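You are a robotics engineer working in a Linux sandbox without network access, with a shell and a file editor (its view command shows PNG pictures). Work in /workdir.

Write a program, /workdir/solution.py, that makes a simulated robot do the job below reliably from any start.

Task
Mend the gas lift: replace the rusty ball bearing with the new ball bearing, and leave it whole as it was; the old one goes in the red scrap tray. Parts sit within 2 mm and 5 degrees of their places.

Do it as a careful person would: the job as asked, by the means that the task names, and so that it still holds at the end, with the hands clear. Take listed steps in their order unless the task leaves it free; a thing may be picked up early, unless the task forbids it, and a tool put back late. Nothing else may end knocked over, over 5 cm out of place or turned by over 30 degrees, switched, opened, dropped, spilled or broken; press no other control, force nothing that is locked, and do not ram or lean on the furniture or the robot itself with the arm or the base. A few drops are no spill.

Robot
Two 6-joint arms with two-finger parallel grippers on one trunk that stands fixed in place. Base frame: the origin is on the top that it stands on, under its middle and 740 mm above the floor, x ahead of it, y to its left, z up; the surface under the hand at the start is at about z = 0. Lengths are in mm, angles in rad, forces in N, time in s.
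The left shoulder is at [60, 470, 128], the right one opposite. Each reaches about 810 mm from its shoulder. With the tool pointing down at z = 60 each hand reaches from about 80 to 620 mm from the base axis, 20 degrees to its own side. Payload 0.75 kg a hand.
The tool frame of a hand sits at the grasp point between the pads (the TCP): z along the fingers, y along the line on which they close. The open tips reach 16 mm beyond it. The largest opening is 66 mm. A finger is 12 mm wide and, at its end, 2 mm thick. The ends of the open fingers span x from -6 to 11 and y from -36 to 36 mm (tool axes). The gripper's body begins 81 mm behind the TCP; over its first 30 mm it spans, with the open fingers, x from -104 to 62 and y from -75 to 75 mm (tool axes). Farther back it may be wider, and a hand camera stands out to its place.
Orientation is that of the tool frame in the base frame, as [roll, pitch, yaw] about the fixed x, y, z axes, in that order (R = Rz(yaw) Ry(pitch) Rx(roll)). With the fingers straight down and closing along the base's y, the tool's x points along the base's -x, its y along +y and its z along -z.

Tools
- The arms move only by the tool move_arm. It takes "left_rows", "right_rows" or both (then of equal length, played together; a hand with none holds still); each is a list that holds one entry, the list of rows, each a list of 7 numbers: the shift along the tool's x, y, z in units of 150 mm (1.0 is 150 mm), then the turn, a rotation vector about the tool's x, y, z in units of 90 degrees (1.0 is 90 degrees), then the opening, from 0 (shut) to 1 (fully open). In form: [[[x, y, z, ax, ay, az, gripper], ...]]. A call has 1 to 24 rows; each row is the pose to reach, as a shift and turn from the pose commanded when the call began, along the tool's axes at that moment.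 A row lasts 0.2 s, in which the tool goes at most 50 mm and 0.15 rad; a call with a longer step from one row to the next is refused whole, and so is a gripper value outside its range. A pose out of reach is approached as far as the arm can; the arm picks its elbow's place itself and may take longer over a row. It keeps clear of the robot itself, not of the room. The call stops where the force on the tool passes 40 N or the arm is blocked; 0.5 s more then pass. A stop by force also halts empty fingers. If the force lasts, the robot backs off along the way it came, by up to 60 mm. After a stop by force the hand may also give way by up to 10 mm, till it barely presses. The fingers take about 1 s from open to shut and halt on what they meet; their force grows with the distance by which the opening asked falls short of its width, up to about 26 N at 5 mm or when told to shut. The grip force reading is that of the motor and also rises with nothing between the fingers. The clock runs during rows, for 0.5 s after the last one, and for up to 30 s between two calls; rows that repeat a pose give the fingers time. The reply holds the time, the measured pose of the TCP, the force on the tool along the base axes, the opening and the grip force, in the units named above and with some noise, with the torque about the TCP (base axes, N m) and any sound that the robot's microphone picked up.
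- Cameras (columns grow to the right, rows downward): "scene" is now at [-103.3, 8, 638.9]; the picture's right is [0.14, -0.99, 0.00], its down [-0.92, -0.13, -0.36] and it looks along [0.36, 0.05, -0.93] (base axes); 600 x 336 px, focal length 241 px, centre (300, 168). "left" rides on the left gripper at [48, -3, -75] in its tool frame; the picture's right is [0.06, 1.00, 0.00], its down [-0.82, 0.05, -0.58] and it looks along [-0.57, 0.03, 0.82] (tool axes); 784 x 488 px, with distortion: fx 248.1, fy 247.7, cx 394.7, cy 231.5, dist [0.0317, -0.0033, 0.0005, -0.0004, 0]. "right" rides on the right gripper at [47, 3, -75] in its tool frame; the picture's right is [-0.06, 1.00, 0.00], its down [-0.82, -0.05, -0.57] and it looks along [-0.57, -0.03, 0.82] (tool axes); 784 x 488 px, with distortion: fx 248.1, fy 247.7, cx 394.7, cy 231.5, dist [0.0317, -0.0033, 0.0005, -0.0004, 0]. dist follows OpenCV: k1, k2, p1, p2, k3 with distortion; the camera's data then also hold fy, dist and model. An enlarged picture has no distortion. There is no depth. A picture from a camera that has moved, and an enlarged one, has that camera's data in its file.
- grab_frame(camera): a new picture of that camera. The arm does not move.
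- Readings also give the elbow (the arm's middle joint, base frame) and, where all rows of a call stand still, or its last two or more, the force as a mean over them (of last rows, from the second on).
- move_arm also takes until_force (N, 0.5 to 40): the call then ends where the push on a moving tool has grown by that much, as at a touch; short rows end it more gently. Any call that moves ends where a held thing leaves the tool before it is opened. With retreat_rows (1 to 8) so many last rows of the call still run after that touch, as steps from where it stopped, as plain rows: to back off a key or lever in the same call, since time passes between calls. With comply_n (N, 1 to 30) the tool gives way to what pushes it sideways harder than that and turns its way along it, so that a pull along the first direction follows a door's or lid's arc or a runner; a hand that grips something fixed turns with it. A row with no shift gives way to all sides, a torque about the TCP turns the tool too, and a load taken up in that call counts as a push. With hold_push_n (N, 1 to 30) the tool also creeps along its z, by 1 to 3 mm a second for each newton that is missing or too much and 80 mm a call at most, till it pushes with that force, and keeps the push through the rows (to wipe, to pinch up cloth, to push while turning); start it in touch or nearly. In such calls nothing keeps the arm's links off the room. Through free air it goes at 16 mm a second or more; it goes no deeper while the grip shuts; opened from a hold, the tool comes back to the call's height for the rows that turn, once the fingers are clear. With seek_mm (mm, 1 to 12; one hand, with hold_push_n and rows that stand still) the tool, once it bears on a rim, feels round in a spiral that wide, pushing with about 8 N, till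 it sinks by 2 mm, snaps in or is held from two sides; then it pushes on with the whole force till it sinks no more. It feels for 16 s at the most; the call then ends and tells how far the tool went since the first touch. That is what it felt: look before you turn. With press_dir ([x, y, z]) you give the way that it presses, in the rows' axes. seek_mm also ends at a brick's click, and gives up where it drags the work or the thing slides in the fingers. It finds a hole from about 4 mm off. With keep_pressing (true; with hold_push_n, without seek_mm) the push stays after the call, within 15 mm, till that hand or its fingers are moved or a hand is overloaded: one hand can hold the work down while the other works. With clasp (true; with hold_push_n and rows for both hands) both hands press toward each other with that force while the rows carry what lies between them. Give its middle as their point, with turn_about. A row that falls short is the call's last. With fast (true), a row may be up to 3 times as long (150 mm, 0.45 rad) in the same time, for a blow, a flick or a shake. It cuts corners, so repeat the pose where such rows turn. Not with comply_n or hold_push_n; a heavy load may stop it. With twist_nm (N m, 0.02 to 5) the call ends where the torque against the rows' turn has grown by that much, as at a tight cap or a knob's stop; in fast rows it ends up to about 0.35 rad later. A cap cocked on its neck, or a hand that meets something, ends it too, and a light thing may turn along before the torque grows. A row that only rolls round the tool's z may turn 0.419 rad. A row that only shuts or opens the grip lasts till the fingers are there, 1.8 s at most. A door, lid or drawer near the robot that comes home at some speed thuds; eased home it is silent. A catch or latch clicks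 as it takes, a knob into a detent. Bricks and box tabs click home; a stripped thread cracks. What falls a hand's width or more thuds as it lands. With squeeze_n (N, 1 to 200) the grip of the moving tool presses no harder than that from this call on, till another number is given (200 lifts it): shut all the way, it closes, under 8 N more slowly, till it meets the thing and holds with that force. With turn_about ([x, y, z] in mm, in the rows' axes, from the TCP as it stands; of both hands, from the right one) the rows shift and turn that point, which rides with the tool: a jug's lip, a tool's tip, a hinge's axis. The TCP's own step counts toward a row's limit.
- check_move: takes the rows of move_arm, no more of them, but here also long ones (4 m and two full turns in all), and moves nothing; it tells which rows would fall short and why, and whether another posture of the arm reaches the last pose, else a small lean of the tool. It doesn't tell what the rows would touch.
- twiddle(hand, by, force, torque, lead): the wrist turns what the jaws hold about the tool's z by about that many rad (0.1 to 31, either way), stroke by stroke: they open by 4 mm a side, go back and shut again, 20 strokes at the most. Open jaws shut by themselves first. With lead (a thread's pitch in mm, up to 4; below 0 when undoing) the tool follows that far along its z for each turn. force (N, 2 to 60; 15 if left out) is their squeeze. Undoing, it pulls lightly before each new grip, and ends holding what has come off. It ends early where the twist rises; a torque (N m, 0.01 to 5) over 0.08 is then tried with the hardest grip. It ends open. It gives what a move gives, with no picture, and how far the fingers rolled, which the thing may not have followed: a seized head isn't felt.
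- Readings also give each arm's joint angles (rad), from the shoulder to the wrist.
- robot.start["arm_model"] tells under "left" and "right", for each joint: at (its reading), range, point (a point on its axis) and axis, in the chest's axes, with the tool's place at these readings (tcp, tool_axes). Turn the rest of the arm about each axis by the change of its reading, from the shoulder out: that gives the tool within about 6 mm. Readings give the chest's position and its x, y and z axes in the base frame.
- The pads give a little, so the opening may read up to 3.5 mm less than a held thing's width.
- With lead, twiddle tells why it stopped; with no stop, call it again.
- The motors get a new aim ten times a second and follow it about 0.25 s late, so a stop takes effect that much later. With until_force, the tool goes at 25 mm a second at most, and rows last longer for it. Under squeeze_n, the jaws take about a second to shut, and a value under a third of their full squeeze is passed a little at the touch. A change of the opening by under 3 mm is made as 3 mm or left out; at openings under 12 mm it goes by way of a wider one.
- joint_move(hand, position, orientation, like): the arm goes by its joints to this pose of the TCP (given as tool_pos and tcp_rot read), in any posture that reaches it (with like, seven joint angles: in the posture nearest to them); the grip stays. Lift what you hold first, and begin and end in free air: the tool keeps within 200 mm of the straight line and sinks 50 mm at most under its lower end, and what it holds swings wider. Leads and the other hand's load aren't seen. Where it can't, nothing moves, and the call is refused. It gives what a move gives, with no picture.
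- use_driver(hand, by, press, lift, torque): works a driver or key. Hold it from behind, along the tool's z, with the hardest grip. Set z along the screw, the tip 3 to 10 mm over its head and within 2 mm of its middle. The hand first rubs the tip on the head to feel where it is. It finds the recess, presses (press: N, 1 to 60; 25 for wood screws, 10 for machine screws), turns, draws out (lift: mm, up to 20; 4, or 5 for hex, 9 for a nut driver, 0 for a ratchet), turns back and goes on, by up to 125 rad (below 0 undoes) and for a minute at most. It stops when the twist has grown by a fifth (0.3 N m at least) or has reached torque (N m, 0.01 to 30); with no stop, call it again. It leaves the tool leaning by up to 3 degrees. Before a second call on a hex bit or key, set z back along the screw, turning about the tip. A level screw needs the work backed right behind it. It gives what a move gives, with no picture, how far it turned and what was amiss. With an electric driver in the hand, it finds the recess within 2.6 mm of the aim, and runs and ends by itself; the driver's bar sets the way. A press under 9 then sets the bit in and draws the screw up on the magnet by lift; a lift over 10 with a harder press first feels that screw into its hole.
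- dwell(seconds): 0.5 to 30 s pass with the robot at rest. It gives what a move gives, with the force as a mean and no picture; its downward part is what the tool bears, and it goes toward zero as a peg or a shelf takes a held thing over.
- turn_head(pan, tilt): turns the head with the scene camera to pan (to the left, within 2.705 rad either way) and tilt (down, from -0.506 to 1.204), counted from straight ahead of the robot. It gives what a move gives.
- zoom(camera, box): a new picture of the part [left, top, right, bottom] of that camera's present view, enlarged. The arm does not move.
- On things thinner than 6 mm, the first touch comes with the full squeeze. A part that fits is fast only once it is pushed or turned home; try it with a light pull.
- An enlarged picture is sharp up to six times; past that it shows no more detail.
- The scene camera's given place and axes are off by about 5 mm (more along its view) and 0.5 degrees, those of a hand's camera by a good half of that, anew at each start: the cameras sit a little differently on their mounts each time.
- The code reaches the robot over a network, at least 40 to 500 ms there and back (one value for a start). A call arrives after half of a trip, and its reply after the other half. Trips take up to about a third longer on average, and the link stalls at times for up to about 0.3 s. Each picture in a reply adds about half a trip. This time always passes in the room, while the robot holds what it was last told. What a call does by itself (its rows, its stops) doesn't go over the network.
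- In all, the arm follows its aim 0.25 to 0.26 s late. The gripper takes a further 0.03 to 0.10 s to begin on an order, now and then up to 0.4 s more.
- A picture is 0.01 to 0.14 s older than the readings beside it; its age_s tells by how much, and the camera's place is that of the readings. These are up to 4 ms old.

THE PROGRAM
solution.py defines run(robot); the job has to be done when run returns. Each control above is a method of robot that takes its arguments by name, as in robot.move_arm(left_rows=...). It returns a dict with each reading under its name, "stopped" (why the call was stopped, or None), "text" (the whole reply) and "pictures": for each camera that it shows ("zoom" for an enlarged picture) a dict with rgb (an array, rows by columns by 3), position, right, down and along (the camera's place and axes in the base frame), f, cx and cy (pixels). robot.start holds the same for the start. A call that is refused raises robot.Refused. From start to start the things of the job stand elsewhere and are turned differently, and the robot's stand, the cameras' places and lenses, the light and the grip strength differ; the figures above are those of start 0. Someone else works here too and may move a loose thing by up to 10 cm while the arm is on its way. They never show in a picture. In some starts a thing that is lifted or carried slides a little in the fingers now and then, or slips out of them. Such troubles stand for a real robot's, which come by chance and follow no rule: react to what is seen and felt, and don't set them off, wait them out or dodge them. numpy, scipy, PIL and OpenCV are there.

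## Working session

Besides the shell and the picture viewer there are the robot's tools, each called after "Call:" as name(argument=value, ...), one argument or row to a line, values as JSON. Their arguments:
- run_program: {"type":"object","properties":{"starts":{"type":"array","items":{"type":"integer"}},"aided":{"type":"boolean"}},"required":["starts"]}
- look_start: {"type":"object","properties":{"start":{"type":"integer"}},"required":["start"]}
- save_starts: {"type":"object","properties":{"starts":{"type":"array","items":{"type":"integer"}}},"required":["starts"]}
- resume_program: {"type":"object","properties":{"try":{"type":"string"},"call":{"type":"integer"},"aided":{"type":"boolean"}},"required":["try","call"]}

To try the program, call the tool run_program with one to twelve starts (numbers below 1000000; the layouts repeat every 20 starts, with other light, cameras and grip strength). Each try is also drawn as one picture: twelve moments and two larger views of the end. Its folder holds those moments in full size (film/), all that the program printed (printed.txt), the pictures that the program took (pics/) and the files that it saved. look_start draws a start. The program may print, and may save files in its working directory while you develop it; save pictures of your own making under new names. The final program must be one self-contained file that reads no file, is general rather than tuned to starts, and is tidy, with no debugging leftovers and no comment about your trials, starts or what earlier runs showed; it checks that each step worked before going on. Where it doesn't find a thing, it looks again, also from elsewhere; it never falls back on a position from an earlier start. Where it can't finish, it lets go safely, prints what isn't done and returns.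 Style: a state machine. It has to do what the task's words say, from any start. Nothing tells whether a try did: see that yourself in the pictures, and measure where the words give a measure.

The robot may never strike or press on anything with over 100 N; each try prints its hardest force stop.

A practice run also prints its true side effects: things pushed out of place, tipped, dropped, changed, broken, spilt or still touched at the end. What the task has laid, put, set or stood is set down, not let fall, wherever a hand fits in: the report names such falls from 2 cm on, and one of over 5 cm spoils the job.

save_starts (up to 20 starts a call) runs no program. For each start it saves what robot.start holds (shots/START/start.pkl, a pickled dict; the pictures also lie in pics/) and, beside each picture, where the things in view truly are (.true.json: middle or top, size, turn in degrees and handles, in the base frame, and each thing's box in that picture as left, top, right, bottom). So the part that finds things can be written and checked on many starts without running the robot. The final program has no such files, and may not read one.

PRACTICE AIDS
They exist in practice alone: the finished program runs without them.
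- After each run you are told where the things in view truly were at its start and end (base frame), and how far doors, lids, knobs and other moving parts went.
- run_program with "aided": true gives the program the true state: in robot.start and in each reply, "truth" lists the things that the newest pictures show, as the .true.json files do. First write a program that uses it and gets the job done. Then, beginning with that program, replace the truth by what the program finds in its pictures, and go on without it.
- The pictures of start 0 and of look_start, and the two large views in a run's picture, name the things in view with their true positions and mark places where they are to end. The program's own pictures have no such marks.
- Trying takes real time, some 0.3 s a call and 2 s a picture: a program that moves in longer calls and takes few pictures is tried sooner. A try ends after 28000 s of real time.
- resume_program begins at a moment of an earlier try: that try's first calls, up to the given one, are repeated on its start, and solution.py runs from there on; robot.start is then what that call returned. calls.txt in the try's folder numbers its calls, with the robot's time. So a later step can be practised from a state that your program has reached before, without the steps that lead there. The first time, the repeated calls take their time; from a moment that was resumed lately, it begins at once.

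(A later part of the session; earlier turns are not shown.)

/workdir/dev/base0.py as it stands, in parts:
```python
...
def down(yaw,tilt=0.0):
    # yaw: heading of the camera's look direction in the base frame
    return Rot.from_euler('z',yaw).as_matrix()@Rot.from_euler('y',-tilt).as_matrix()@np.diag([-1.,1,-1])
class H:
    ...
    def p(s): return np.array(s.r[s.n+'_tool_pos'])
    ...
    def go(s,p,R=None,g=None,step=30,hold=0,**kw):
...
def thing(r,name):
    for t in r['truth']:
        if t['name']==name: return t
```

```bash
cd /workdir; grep -E "^go" runs/005_start5/printed.txt | cut -c1-150; grep -E "bumper|dark race|rusty" runs/005_start5/printed.txt | sort -u;  ls runs/005_start5/pics | grep zoom.png
cat > dev/mont.py <<'E'
import sys
from PIL import Image, ImageDraw
def mont(fs,out,cols=2,scale=1.0):
    ims=[Image.open(f).convert('RGB') for f in fs]
    w=max(i.width for i in ims); h=max(i.height for i in ims)
    rows=(len(ims)+cols-1)//cols
    W=Image.new('RGB',(w*cols,h*rows))
    for k,i in enumerate(ims):
        ImageDraw.Draw(i).text((3,3),'/'.join(fs[k].split('/')[-3:]),fill=(255,255,0))
        W.paste(i,(w*(k%cols),h*(k//cols)))
    if scale!=1: W=W.resize((int(W.width*scale),int(W.height*scale)),Image.LANCZOS)
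    W.save(out)
if __name__=='__main__':
    mont(sys.argv[3:],'/workdir/m.png',int(sys.argv[1]),float(sys.argv[2]))
E
python3 dev/mont.py 2 1 runs/005_start5/pics/*zoom.png
```

```text
go [ 162. -215.  280.] -> err [ 0.4 -3.  -3.4] [-1.08 -0.22 -0.72] F [-0.5, -2.6, -3.3] open 66.0 None t 2.6 real 1.2 []
go [ 160.  -217.4  196. ] -> err [ 1.9  1.2 -0.9] [-0.71 -0.37 -0.27] F [2.6, 3.2, 1.5] open 40.0 None t 4.4 real 0.8 []
go [ 160.  -217.4  162. ] -> err [1.5 0.1 2.5] [-0.17 -0.58 -0.21] F [0.0, 0.9, 2.0] open 40.0 None t 5.5 real 0.5 []
go [ 158.5 -217.5  160.5] -> err [ 2.7 -0.4  1.5] [-0.17 -0.58 -0.21] F [0.8, 0.1, 1.5] open 40.0 None t 6.5 real 0.7 []
go [ 157.3 -217.   161.5] -> err [ 2.5 -0.4  0.5] [-0.23 -0.56 -0.1 ] F [1.3, -0.2, 1.0] open 40.0 None t 7.3 real 0.5 []
go [ 157.5 -217.   162.5] -> err [ 2.2 -0.4 -0.6] [-0.23 -0.56 -0.1 ] F [0.9, -0.6, 1.5] open 40.0 None t 8.1 real 0.4 []
go [ 157.5 -217.   162.5] -> err [ 1.8 -1.  -0.6] [-0.44 -0.48 -0.1 ] F [0.3, -1.0, -0.5] open 21.2 None t 9.6 real 2.7 []
go [ 157.5 -217.   167.5] -> err [ 1.8 -1.  -5.6] [-0.49 -0.46 -0.1 ] F [0.9, 0.9, -9.4] open 21.2 None t 10.6 real 2.5 []
go [ 157.5 -217.   172.5] -> err [ 1.5 -1.6 -4.9] [-1.03 -0.12 -0.09] F [0.7, 1.7, -3.8] open 21.2 None t 11.4 real 2.9 []
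go [ 157.5 -217.   177.5] -> err [ 1.2 -2.5 -6. ] [-1.19 -0.05 -0.09] F [0.9, 0.7, -2.7] open 21.2 None t 12.2 real 2.3 []
go [ 157.5 -217.   182.5] -> err [ 0.9 -2.7 -6. ] [-1.41  0.03 -0.09] F [0.1, 0.6, -3.6] open 21.2 None t 13.0 real 1.7 []
go [ 157.5 -217.   187.5] -> err [ 0.9 -2.9 -6.3] [-1.41  0.03 -0.09] F [0.3, 0.7, -3.0] open 21.2 None t 13.8 real 0.7 []
go [ 157.5 -217.   192.5] -> err [ 0.6 -3.1 -6.7] [-1.46  0.05 -0.09] F [0.1, 0.4, -2.9] open 21.2 None t 14.7 real 0.6 []
go [ 157.5 -217.   222.5] -> err [ 1.  -2.2 -8.1] [-1.41  0.03 -0.21] F [-0.3, -0.1, -2.5] open 21.2 None t 15.7 real 0.6 []
go [198. -24. 220.] -> err [ 2.1 -3.5 -6.3] [-0.98 -0.45 -0.63] F [-1.3, -7.3, -2.7] open 21.2 None t 18.0 real 1.6 []
go [198. -24.  50.] -> err [3.8 0.7 2.5] [-0.38 -0.64 -0.41] F [0.7, 0.9, 1.2] open 21.2 None t 19.9 real 1.2 []
go [198. -24.  15.] -> err [ 3.6 -0.1 13.1] [-0.32 -0.65 -0.29] F [1.0, 0.5, 1.5] open 21.2 stopped in row 7 (right hand): the force on the tool chang
go [201.6 -24.1  28.1] -> err [ 1.3 -2.2  0.4] [-0.84 -0.37 -0.58] F [0.0, -1.4, 0.4] open 39.2 None t 23.2 real 1.1 []
go [201.6 -24.1 228.1] -> err [-1.1 -1.9 -6.4] [-1.6  -0.13 -0.63] F [-1.0, -1.1, -2.8] open 39.2 None t 25.4 real 1.1 []
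go [ 160.  -217.4  216. ] -> err [-3.4  1.2  4.3] [-0.49 -0.46  0.42] F [0.8, 3.9, 1.5] open 66.0 None t 27.4 real 1.1 []
go [ 160.  -217.4  171. ] -> err [-3.5  0.2  8.8] [-0.06 -0.63  0.42] F [0.1, -0.3, 1.5] open 66.0 None t 28.4 real 0.8 []
go [ 160.  -217.4  131. ] -> err [-3.2  0.   8.9] [-0.01 -0.65  0.47] F [0.0, 0.4, 1.8] open 66.0 None t 29.6 real 0.7 []
go [ 163.2 -217.4  122.1] -> err [-2.6  0.8  8.3] [-0.07 -0.63 -0.1 ] F [-0.1, 0.9, 3.0] open 66.0 None t 30.4 real 0.6 []
go [ 162.6 -218.2  122.7] -> err [-2.1  1.2  6.9] [-0.17 -0.58 -0.1 ] F [-0.3, 1.5, 1.0] open 66.0 None t 31.2 real 0.5 []
go [ 162.1 -218.6  124.1] -> err [-1.7  1.3  5.4] [-0.17 -0.58 -0.1 ] F [0.3, 2.5, 1.2] open 66.0 None t 32.0 real 0.4 []
go [ 162.1 -218.6  124.1] -> err [-2.   1.1  5.4] [-0.18 -0.46 -0.1 ] F [1.6, 2.9, 3.4] open 49.8 None t 33.7 real 3.7 []
go [ 162.1 -218.6  154.1] -> err [-3.7 -1.7 -3. ] [-1.3  -0.01 -0.09] F [-0.6, 1.4, -6.1] open 49.8 None t 34.7 real 3.1 []
go [ 162.1 -218.6  184.1] -> err [-4.1 -2.6 -3.4] [-1.77  0.06 -0.09] F [0.4, 1.0, -5.5] open 49.7 None t 35.7 real 2.2 []
go [ 162.1 -218.6  214.1] -> err [-3.6 -1.4 -4.2] [-1.76 -0.07 -0.09] F [0.4, 0.6, -5.0] open 49.7 None t 36.6 real 1.9 []
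go [ 162.1 -218.6  244.1] -> err [-3.3 -0.6 -3.7] [-1.63 -0.06 -0.09] F [0.8, -0.9, -6.6] open 49.8 None t 37.6 real 1.5 []
go [ 162.1 -218.6  274.1] -> err [-4.3 -0.9 -0.7] [-1.23 -0.29  0.02] F [-1.2, -2.5, -6.1] open 49.8 None t 38.8 real 1.3 []
008_zoom.png
009_zoom.png
011_zoom.png
022_zoom.png
036_zoom.png
056_zoom.png
```

View /workdir/m.png

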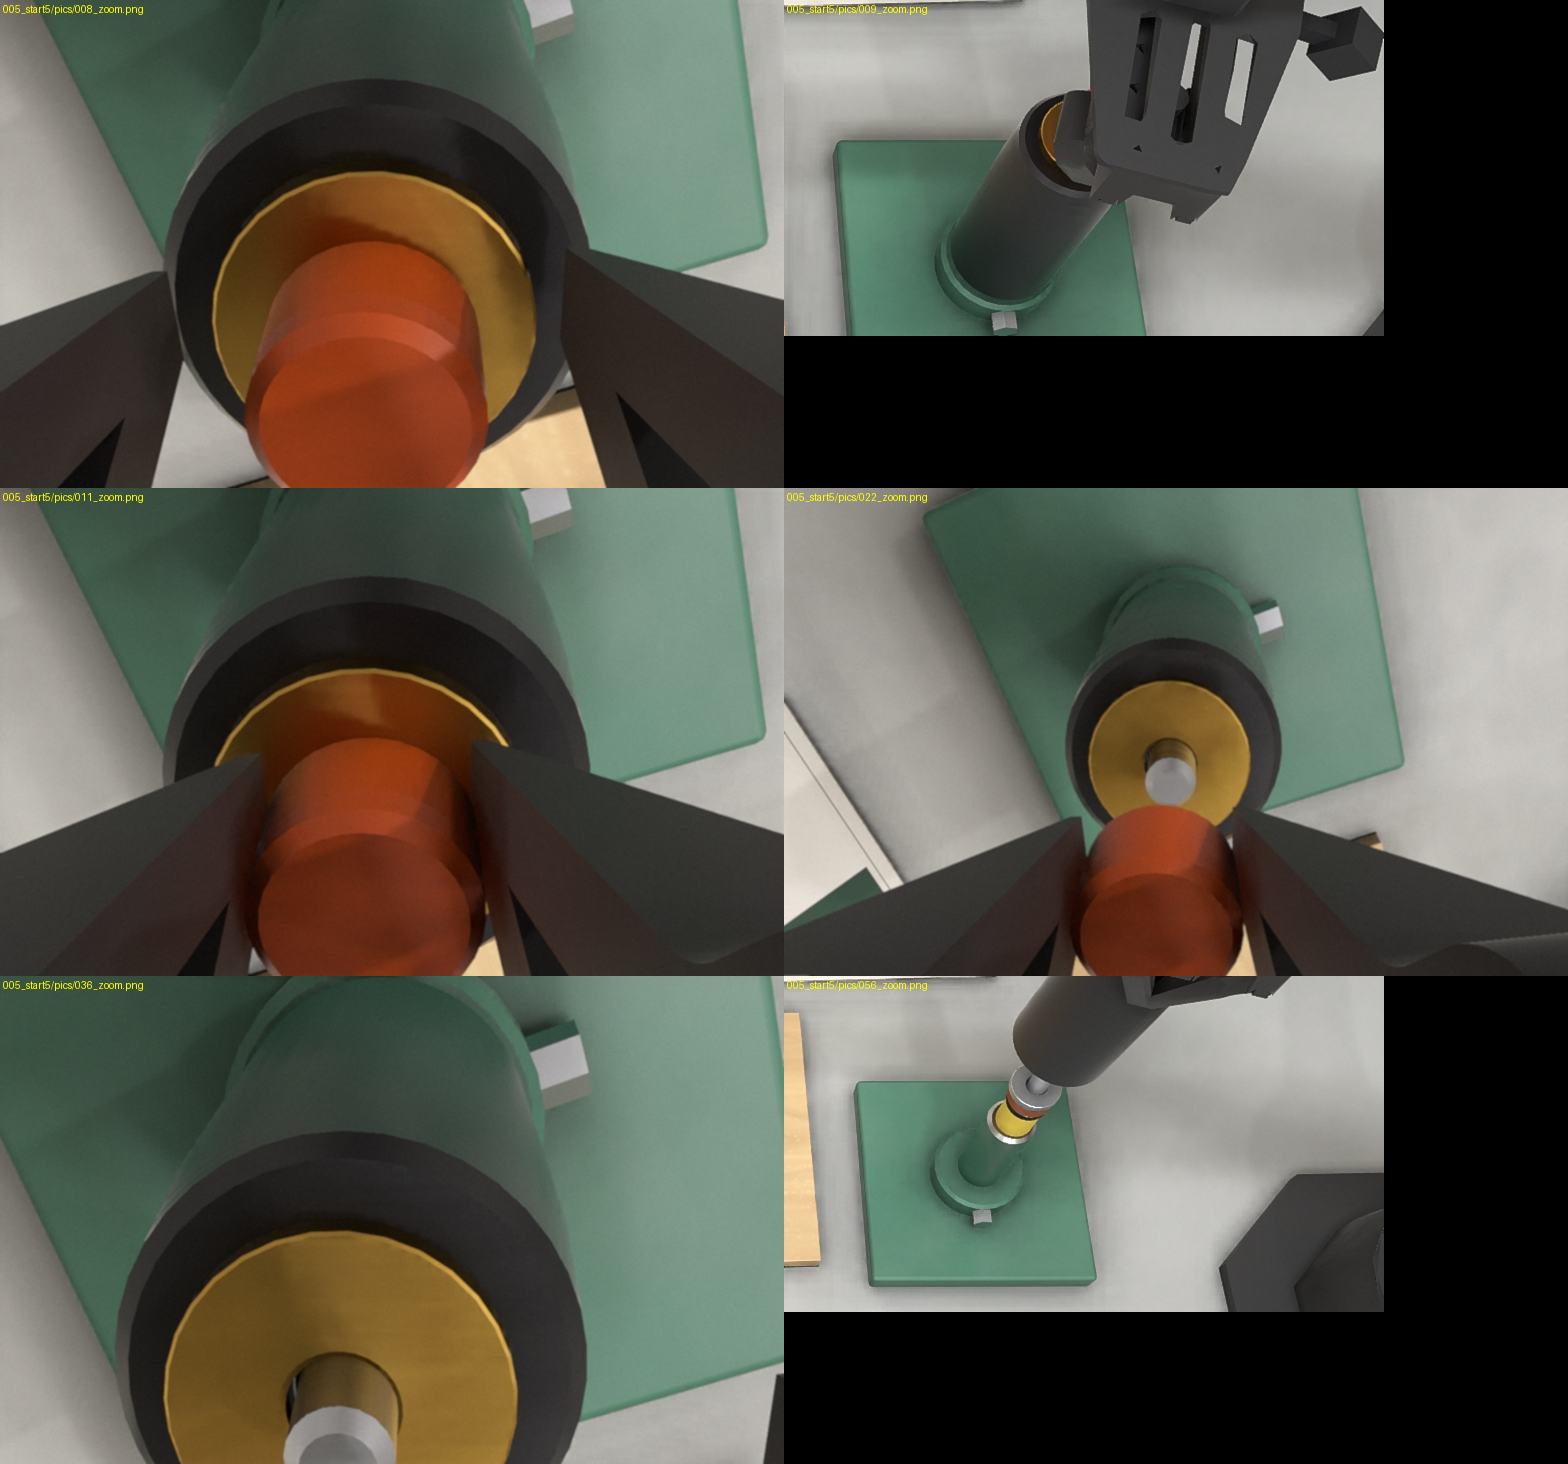

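```bash
cd /workdir; cat dev/base0.py > solution.py; cat >> solution.py <<'E'
def zoom_at(robot,cam,pic,P,half):
    X=np.array([pic['right'],pic['down'],pic['along']])@(np.array(P)-pic['position'])
    u=pic['f']*X[0]/X[2]+pic['cx']; v=pic['f']*X[1]/X[2]+pic['cy']
    return robot.zoom(camera=cam,box=[int(u-half*1.6),int(v-half),int(u+half*1.6),int(v+half)])
def tr(robot):
    r=robot.grab_frame(camera='right')
    for t in r['truth']:
        if 'centre' in t and 'tray' not in t['name'] and 'leaf' not in t['name']: print('   ',t)
    return r
def run(robot):
    h=H(robot,'right'); h.g=0
    l=H(robot,'left')
    # left camera looks sideways
    l.go([170,60,200],down(-np.pi/2,0.6)); 
    l.go([165,-60,150],down(-np.pi/2,0.95))
    pic=robot.grab_frame(camera='left')['pictures']['left']
    zoom_at(robot,'left',pic,[162,-215,140],45)
    h.go(h.cp+[0,0,60])
    pic=robot.grab_frame(camera='left')['pictures']['left']
    zoom_at(robot,'left',pic,[162,-215,235],60)
    h.r=l.r
    R=h.cR
    h.go(h.cp+[0,0,0],down(1.19,0.7))
    pic=robot.grab_frame(camera='left')['pictures']['left']
    zoom_at(robot,'left',pic,h.p+h.R[:,2]*90,45)
    h.go(h.cp,R)
    l.go([170,100,220],down(-np.pi/2,0.6)); 
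    h.go([270,-330,280],down(np.arctan2(140,210)))
    tr(robot)
    h.go([270,-330,120])
    tr(robot)
    h.go([270,-330,80],until_force=6,step=5); tr(robot)
    h.cp=h.p.copy()
    h.go(h.cp,g=1); tr(robot)
    h.go(h.cp+[0,0,150])
    for z in (240,200,175,160):
        h.go([160,-217,z],down(1.19))
        r=tr(robot)
        zoom_at(robot,'right',r['pictures']['right'],[162,-215,140],50)
E
```

```text
(no output)
```

Call:
resume_program(
  try="005_start5",
  call=47,
  aided=true,
)

```text
start 5: the program ran to its end; ended at 67 s after 33 calls; force stops 0; side effects: none; picture: runs/006_start5/film.png
truly, at the start (base frame, mm): gas lift stand middle [162.0, -215.0, 79.0], turned -91.0 degrees; new ball bearing middle [148.0, 26.0, 27.0], turned -90.0 degrees; lift column middle [162.0, -215.0, 88.0], turned -91.0 degrees; brass end washer middle [162.0, -215.0, 143.0], turned -91.0 degrees; retaining cap middle [162.0, -215.0, 156.0], turned -91.0 degrees; scrap tray top [109.0, 229.0, 4.0], turned -63.0 degrees; red scrap tray middle [109.0, 229.0, 18.0], turned -63.0 degrees
truly, at the end (base frame, mm): gas lift stand middle [162.0, -215.0, 79.0], turned -91.0 degrees; rod bumper middle [162.0, -216.0, 107.0], turned -91.0 degrees; dark race washer middle [162.0, -216.0, 120.0], turned -91.0 degrees; new ball bearing middle [148.0, 26.0, 27.0], turned -90.0 degrees; bright race washer middle [163.0, -215.0, 134.0], turned -91.0 degrees; lift column middle [254.0, -351.0, 53.0], turned -127.0 degrees; brass end washer middle [92.0, -304.0, 3.0], turned -23.0 degrees; retaining cap middle [202.0, -21.0, 21.0], turned -86.0 degrees; rusty ball bearing middle [163.0, -216.0, 127.0], turned -91.0 degrees; scrap tray top [109.0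, 229.0, 4.0], turned -63.0 degrees; bearing board middle [198.0, -24.0, 14.0], turned -90.0 degrees; red scrap tray middle [109.0, 229.0, 18.0], turned -63.0 degrees; gas lift leaflet middle [414.0, -45.0, 133.0], turned -90.0 degrees
.0, 'tilt': 0, 'foot_top_z': [22.0, 31.0]}
    {'name': 'bright race washer', 'centre': [163.0, -215.0, 134.0], 'size': [26.0, 26.0, 5.0], 'yaw': -91.0, 'tilt': 0, 'foot_top_z': [132.0, 137.0]}
    {'name': 'lift column', 'centre': [254.0, -351.0, 53.0], 'size': [48.0, 48.0, 105.0], 'yaw': -127.0, 'tilt': 0, 'foot_top_z': [0.0, 105.0]}
    {'name': 'brass end washer', 'centre': [92.0, -304.0, 3.0], 'size': [33.0, 33.0, 5.0], 'yaw': -23.0, 'tilt': 180, 'foot_top_z': [0.0, 5.0]}
    {'name': 'retaining cap', 'centre': [202.0, -21.0, 21.0], 'size': [21.0, 21.0, 18.0], 'yaw': -86.0, 'tilt': 0, 'foot_top_z': [12.0, 30.0]}
    {'name': 'rusty ball bearing', 'centre': [163.0, -216.0, 127.0], 'size': [24.0, 24.0, 9.0], 'yaw': -91.0, 'tilt': 0, 'foot_top_z': [123.0, 132.0]}
    {'name': 'bearing board', 'centre': [198.0, -24.0, 14.0], 'size': [180.0, 180.0, 28.0], 'yaw': -90.0, 'tilt': 0, 'foot_top_z': [0.0, 28.0]}
go [ 160. -217.  160.] -> err [ 3.6 -0.8 -0.1] [-2.26  0.82 -0.59] F [0.2, 0.2, 1.1] open 65.8 None t 66.6 real 0.4 []
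    {'name': 'gas lift stand', 'centre': [162.0, -215.0, 79.0], 'size': [140.0, 140.0, 158.0], 'yaw': -91.0, 'tilt': 0, 'foot_top_z': [0.0, 158.0]}
    {'name': 'rod bumper', 'centre': [162.0, -216.0, 107.0], 'size': [20.0, 20.0, 22.0], 'yaw': -91.0, 'tilt': 0, 'foot_top_z': [96.0, 118.0]}
    {'name': 'dark race washer', 'centre': [162.0, -216.0, 120.0], 'size': [22.0, 22.0, 5.0], 'yaw': -91.0, 'tilt': 0, 'foot_top_z': [118.0, 123.0]}
    {'name': 'new ball bearing', 'centre': [148.0, 26.0, 27.0], 'size': [24.0, 24.0, 9.0], 'yaw': -90.0, 'tilt': 0, 'foot_top_z': [22.0, 31.0]}
    {'name': 'bright race washer', 'centre': [163.0, -215.0, 134.0], 'size': [26.0, 26.0, 5.0], 'yaw': -91.0, 'tilt': 0, 'foot_top_z': [132.0, 137.0]}
    {'name': 'lift column', 'centre': [254.0, -351.0, 53.0], 'size': [48.0, 48.0, 105.0], 'yaw': -127.0, 'tilt': 0, 'foot_top_z': [0.0, 105.0]}
    {'name': 'brass end washer', 'centre': [92.0, -304.0, 3.0], 'size': [33.0, 33.0, 5.0], 'yaw': -23.0, 'tilt': 180, 'foot_top_z': [0.0, 5.0]}
    {'name': 'retaining cap', 'centre': [202.0, -21.0, 21.0], 'size': [21.0, 21.0, 18.0], 'yaw': -86.0, 'tilt': 0, 'foot_top_z': [12.0, 30.0]}
    {'name': 'rusty ball bearing', 'centre': [163.0, -216.0, 127.0], 'size': [24.0, 24.0, 9.0], 'yaw': -91.0, 'tilt': 0, 'foot_top_z': [123.0, 132.0]}
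    {'name': 'bearing board', 'centre': [198.0, -24.0, 14.0], 'size': [180.0, 180.0, 28.0], 'yaw': -90.0, 'tilt': 0, 'foot_top_z': [0.0, 28.0]}
```

```bash
cd /workdir; grep -E "^go" runs/006_start5/printed.txt | cut -c1-150; ls runs/006_start5/pics | grep png | tr '\n' ' '; python3 dev/mont.py 2 1 $(ls runs/006_start5/pics/*zoom.png | head -6)
```

```text
go [170.  60. 200.] -> err [ -0.6   4.7 -10.7] [ 1.89 -0.31  0.39] F [-1.3, 4.1, -2.2] open 66.0 None t 42.5 real 4.4 []
go [165. -60. 150.] -> err [ 2.1  6.2 -8.8] [ 1.71 -0.68  0.11] F [-0.7, 4.6, 1.5] open 66.0 None t 44.1 real 1.9 []
go [ 157.9 -219.4  333.3] -> err [-0.6 -1.   0.1] [ 0.32 -0.13 -0.11] F [-2.3, -3.5, -6.9] open 49.8 None t 45.5 real 1.8 []
go [ 157.9 -219.4  333.3] -> err [ 0.3  0.7 -4.4] [-3.4   0.91  0.59] F [-0.1, -2.1, -6.8] open 49.7 stopped in row 6 (right hand): the arm was blocke
go [ 157.9 -219.4  333.3] -> err [ 0.   1.  -0.5] [-2.68  1.01  0.  ] F [-1.9, -3.6, -6.8] open 49.7 None t 50.1 real 2.0 []
go [170. 100. 220.] -> err [-1.5  1.4 -2.5] [ 1.09 -0.51 -0.05] F [1.1, -3.0, 0.0] open 66.0 None t 52.1 real 1.9 []
go [ 270. -330.  280.] -> err [2.  1.  1.8] [-2.33  1.68  0.06] F [2.4, 2.9, -0.3] open 49.7 None t 53.9 real 1.3 []
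go [ 270. -330.  120.] -> err [-3.5 -4.9  8.4] [-2.02  1.2   0.22] F [-0.2, 0.8, -1.1] open 49.7 None t 55.9 real 1.7 []
go [ 270. -330.   80.] -> err [-4.6 -5.2 19.5] [-1.86  1.17  0.22] F [-0.3, 1.0, -1.3] open 49.7 stopped in row 8 (right hand): the force on the tool 
go [ 265.4 -335.2   99.5] -> err [-0.6 -1.2  0. ] [-2.22  1.41  0.34] F [-2.3, -0.5, -0.4] open 65.8 None t 59.4 real 0.8 []
go [ 265.4 -335.2  249.5] -> err [ 4.9  3.2 -5. ] [-2.76  2.01  0.07] F [0.3, -1.7, -2.3] open 65.8 None t 61.2 real 0.9 []
go [ 160. -217.  240.] -> err [ 4.1  0.4 -4.1] [-2.83  1.25 -0.71] F [-1.4, -3.8, -2.9] open 65.8 None t 63.0 real 1.0 []
go [ 160. -217.  200.] -> err [4.5 1.9 0.5] [-2.24  0.87 -0.48] F [0.1, 0.8, 2.0] open 65.8 None t 64.3 real 0.8 []
go [ 160. -217.  175.] -> err [4.  0.4 0.3] [-2.26  0.82 -0.59] F [0.3, 0.3, 1.6] open 65.8 None t 65.5 real 0.4 []
go [ 160. -217.  160.] -> err [ 3.6 -0.8 -0.1] [-2.26  0.82 -0.59] F [0.2, 0.2, 1.1] open 65.8 None t 66.6 real 0.4 []
059_left.png 060_zoom.png 062_left.png 063_zoom.png 065_left.png 066_zoom.png 071_right.png 074_right.png 076_right.png 078_right.png 082_right.png 083_zoom.png 085_right.png 086_zoom.png 088_right.png 089_zoom.png 092_right.png 093_zoom.png 
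```

View /workdir/m.png

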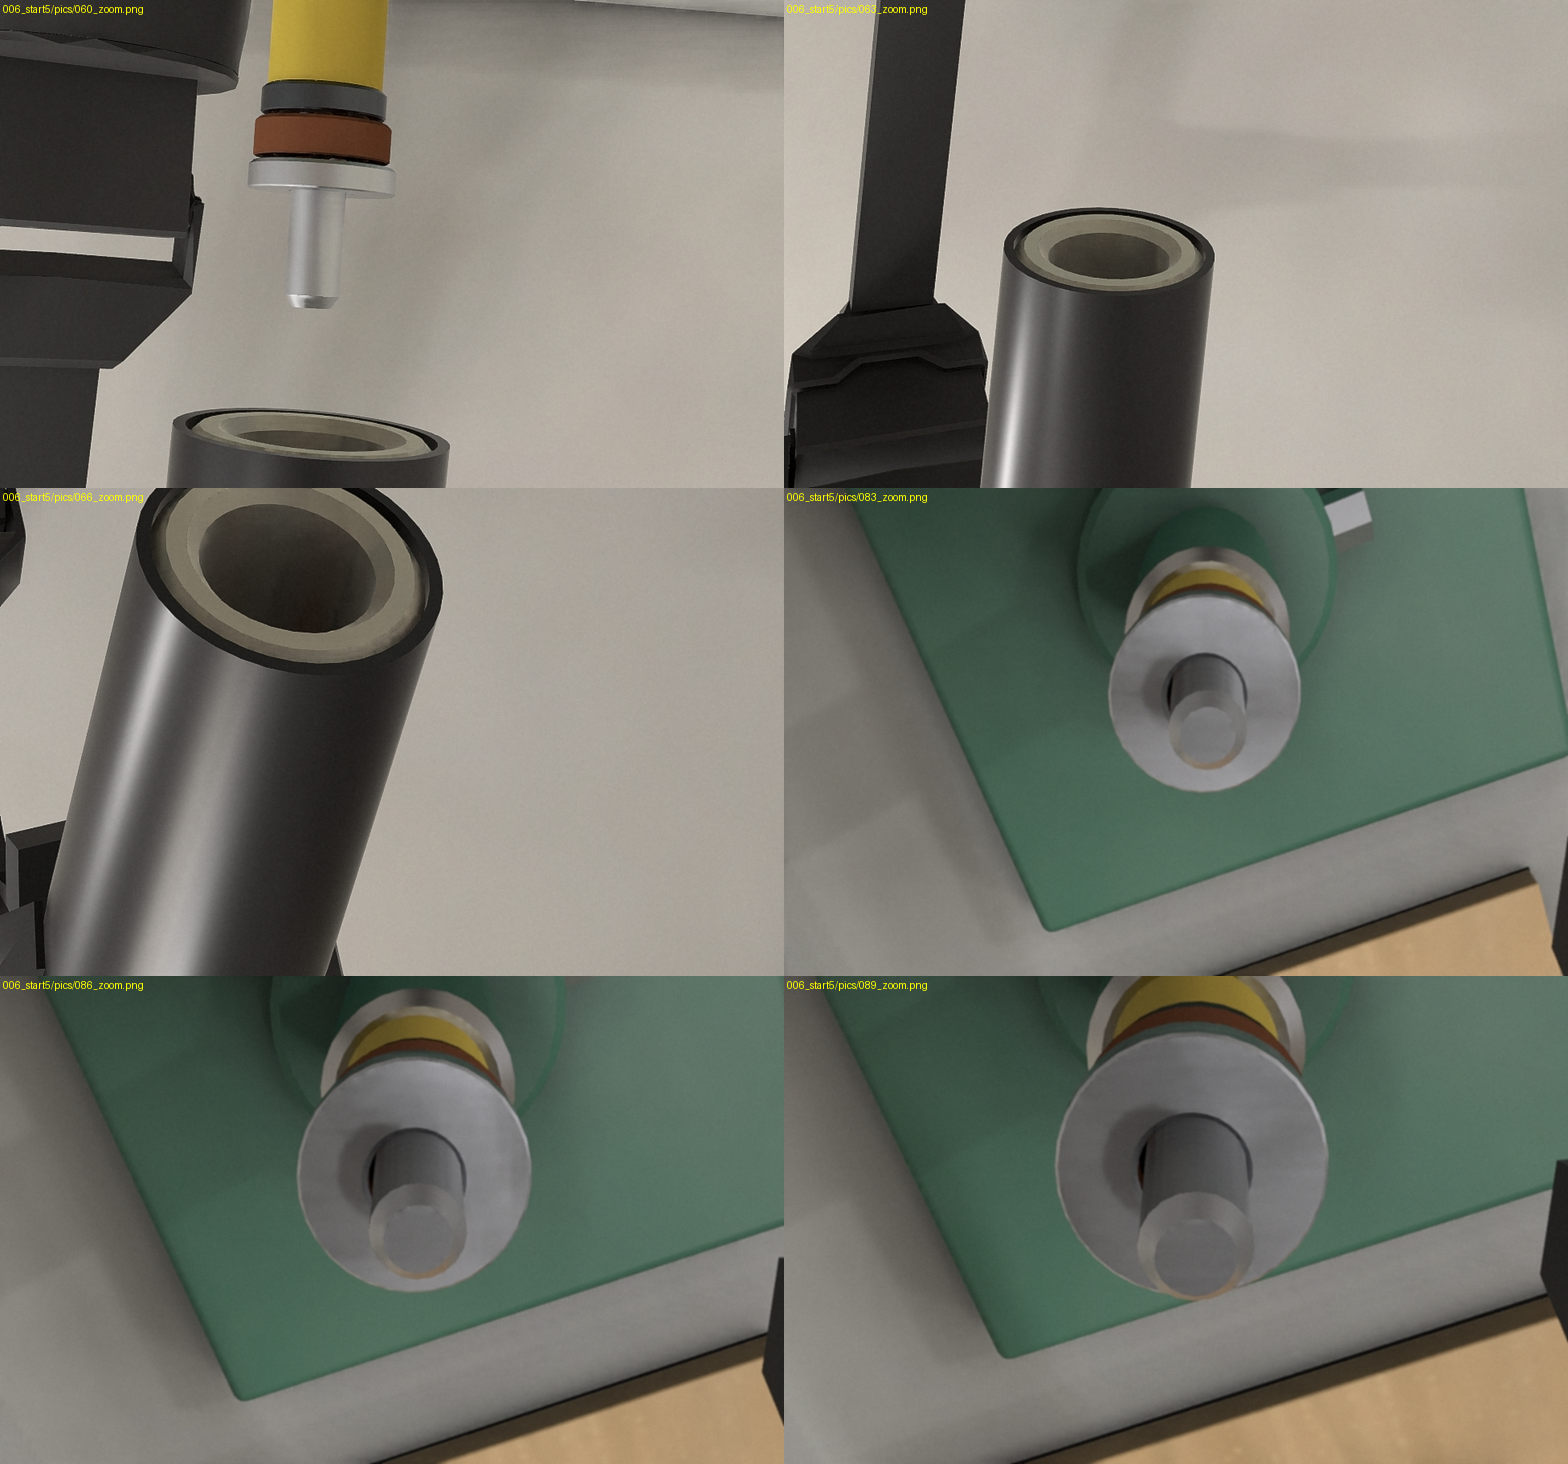

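```bash
cd /workdir; cat dev/base0.py > solution.py; cat >> solution.py <<'E'
LOG=[]
def shot(robot,h,box,tag):
    r=robot.zoom(camera=h.n,box=box)
    p=dict(r['pictures']['zoom']); p.update(tag=tag,hand=h.n,tcp=h.p,tR=h.R,opening=h.r[h.n+'_opening'],q=h.r[h.n+'_joint angles'],truth=r.get('truth'))
    LOG.append(p)
def run(robot):
    print([ (c,robot.start['pictures'][c]['rgb'].shape,robot.start['pictures'][c]['f']) for c in ('left','right')])
    h=H(robot,'right'); l=H(robot,'left')
    for x in (h,l):
        for g in (1,0.4):
            x.go(x.cp,g=g,hold=2)
            shot(robot,x,[270,120,520,276],'finger')
        x.go(x.cp,g=1)
    c=np.array(thing(robot.start,'gas lift stand')['centre']); c[2]=0
    yaw=np.arctan2(c[1]+470,c[0]-60)
    for d in ([0,0,300],[0,0,260],[0,0,220],[0,0,190],[0,0,175],[4,0,175],[-4,0,175],[0,4,175],[0,-4,175],[0,0,190],[0,0,220],[0,0,260]):
        h.go(c+d,down(yaw))
        shot(robot,h,[200,0,590,243],'stand')
    b=np.array(thing(robot.start,'new ball bearing')['centre'])+[50,-50,0]; b[2]=0
    yaw=np.arctan2(b[1]+470,b[0]-60)
    for d in ([0,0,260],[0,0,200],[0,0,140],[0,0,90],[0,0,60],[0,0,140],[0,0,260]):
        h.go(b+d,down(yaw,0.1))
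        shot(robot,h,[150,0,640,305],'board')
    pickle.dump(LOG,open('log.pkl','wb'))
E
```

```text
(no output)
```

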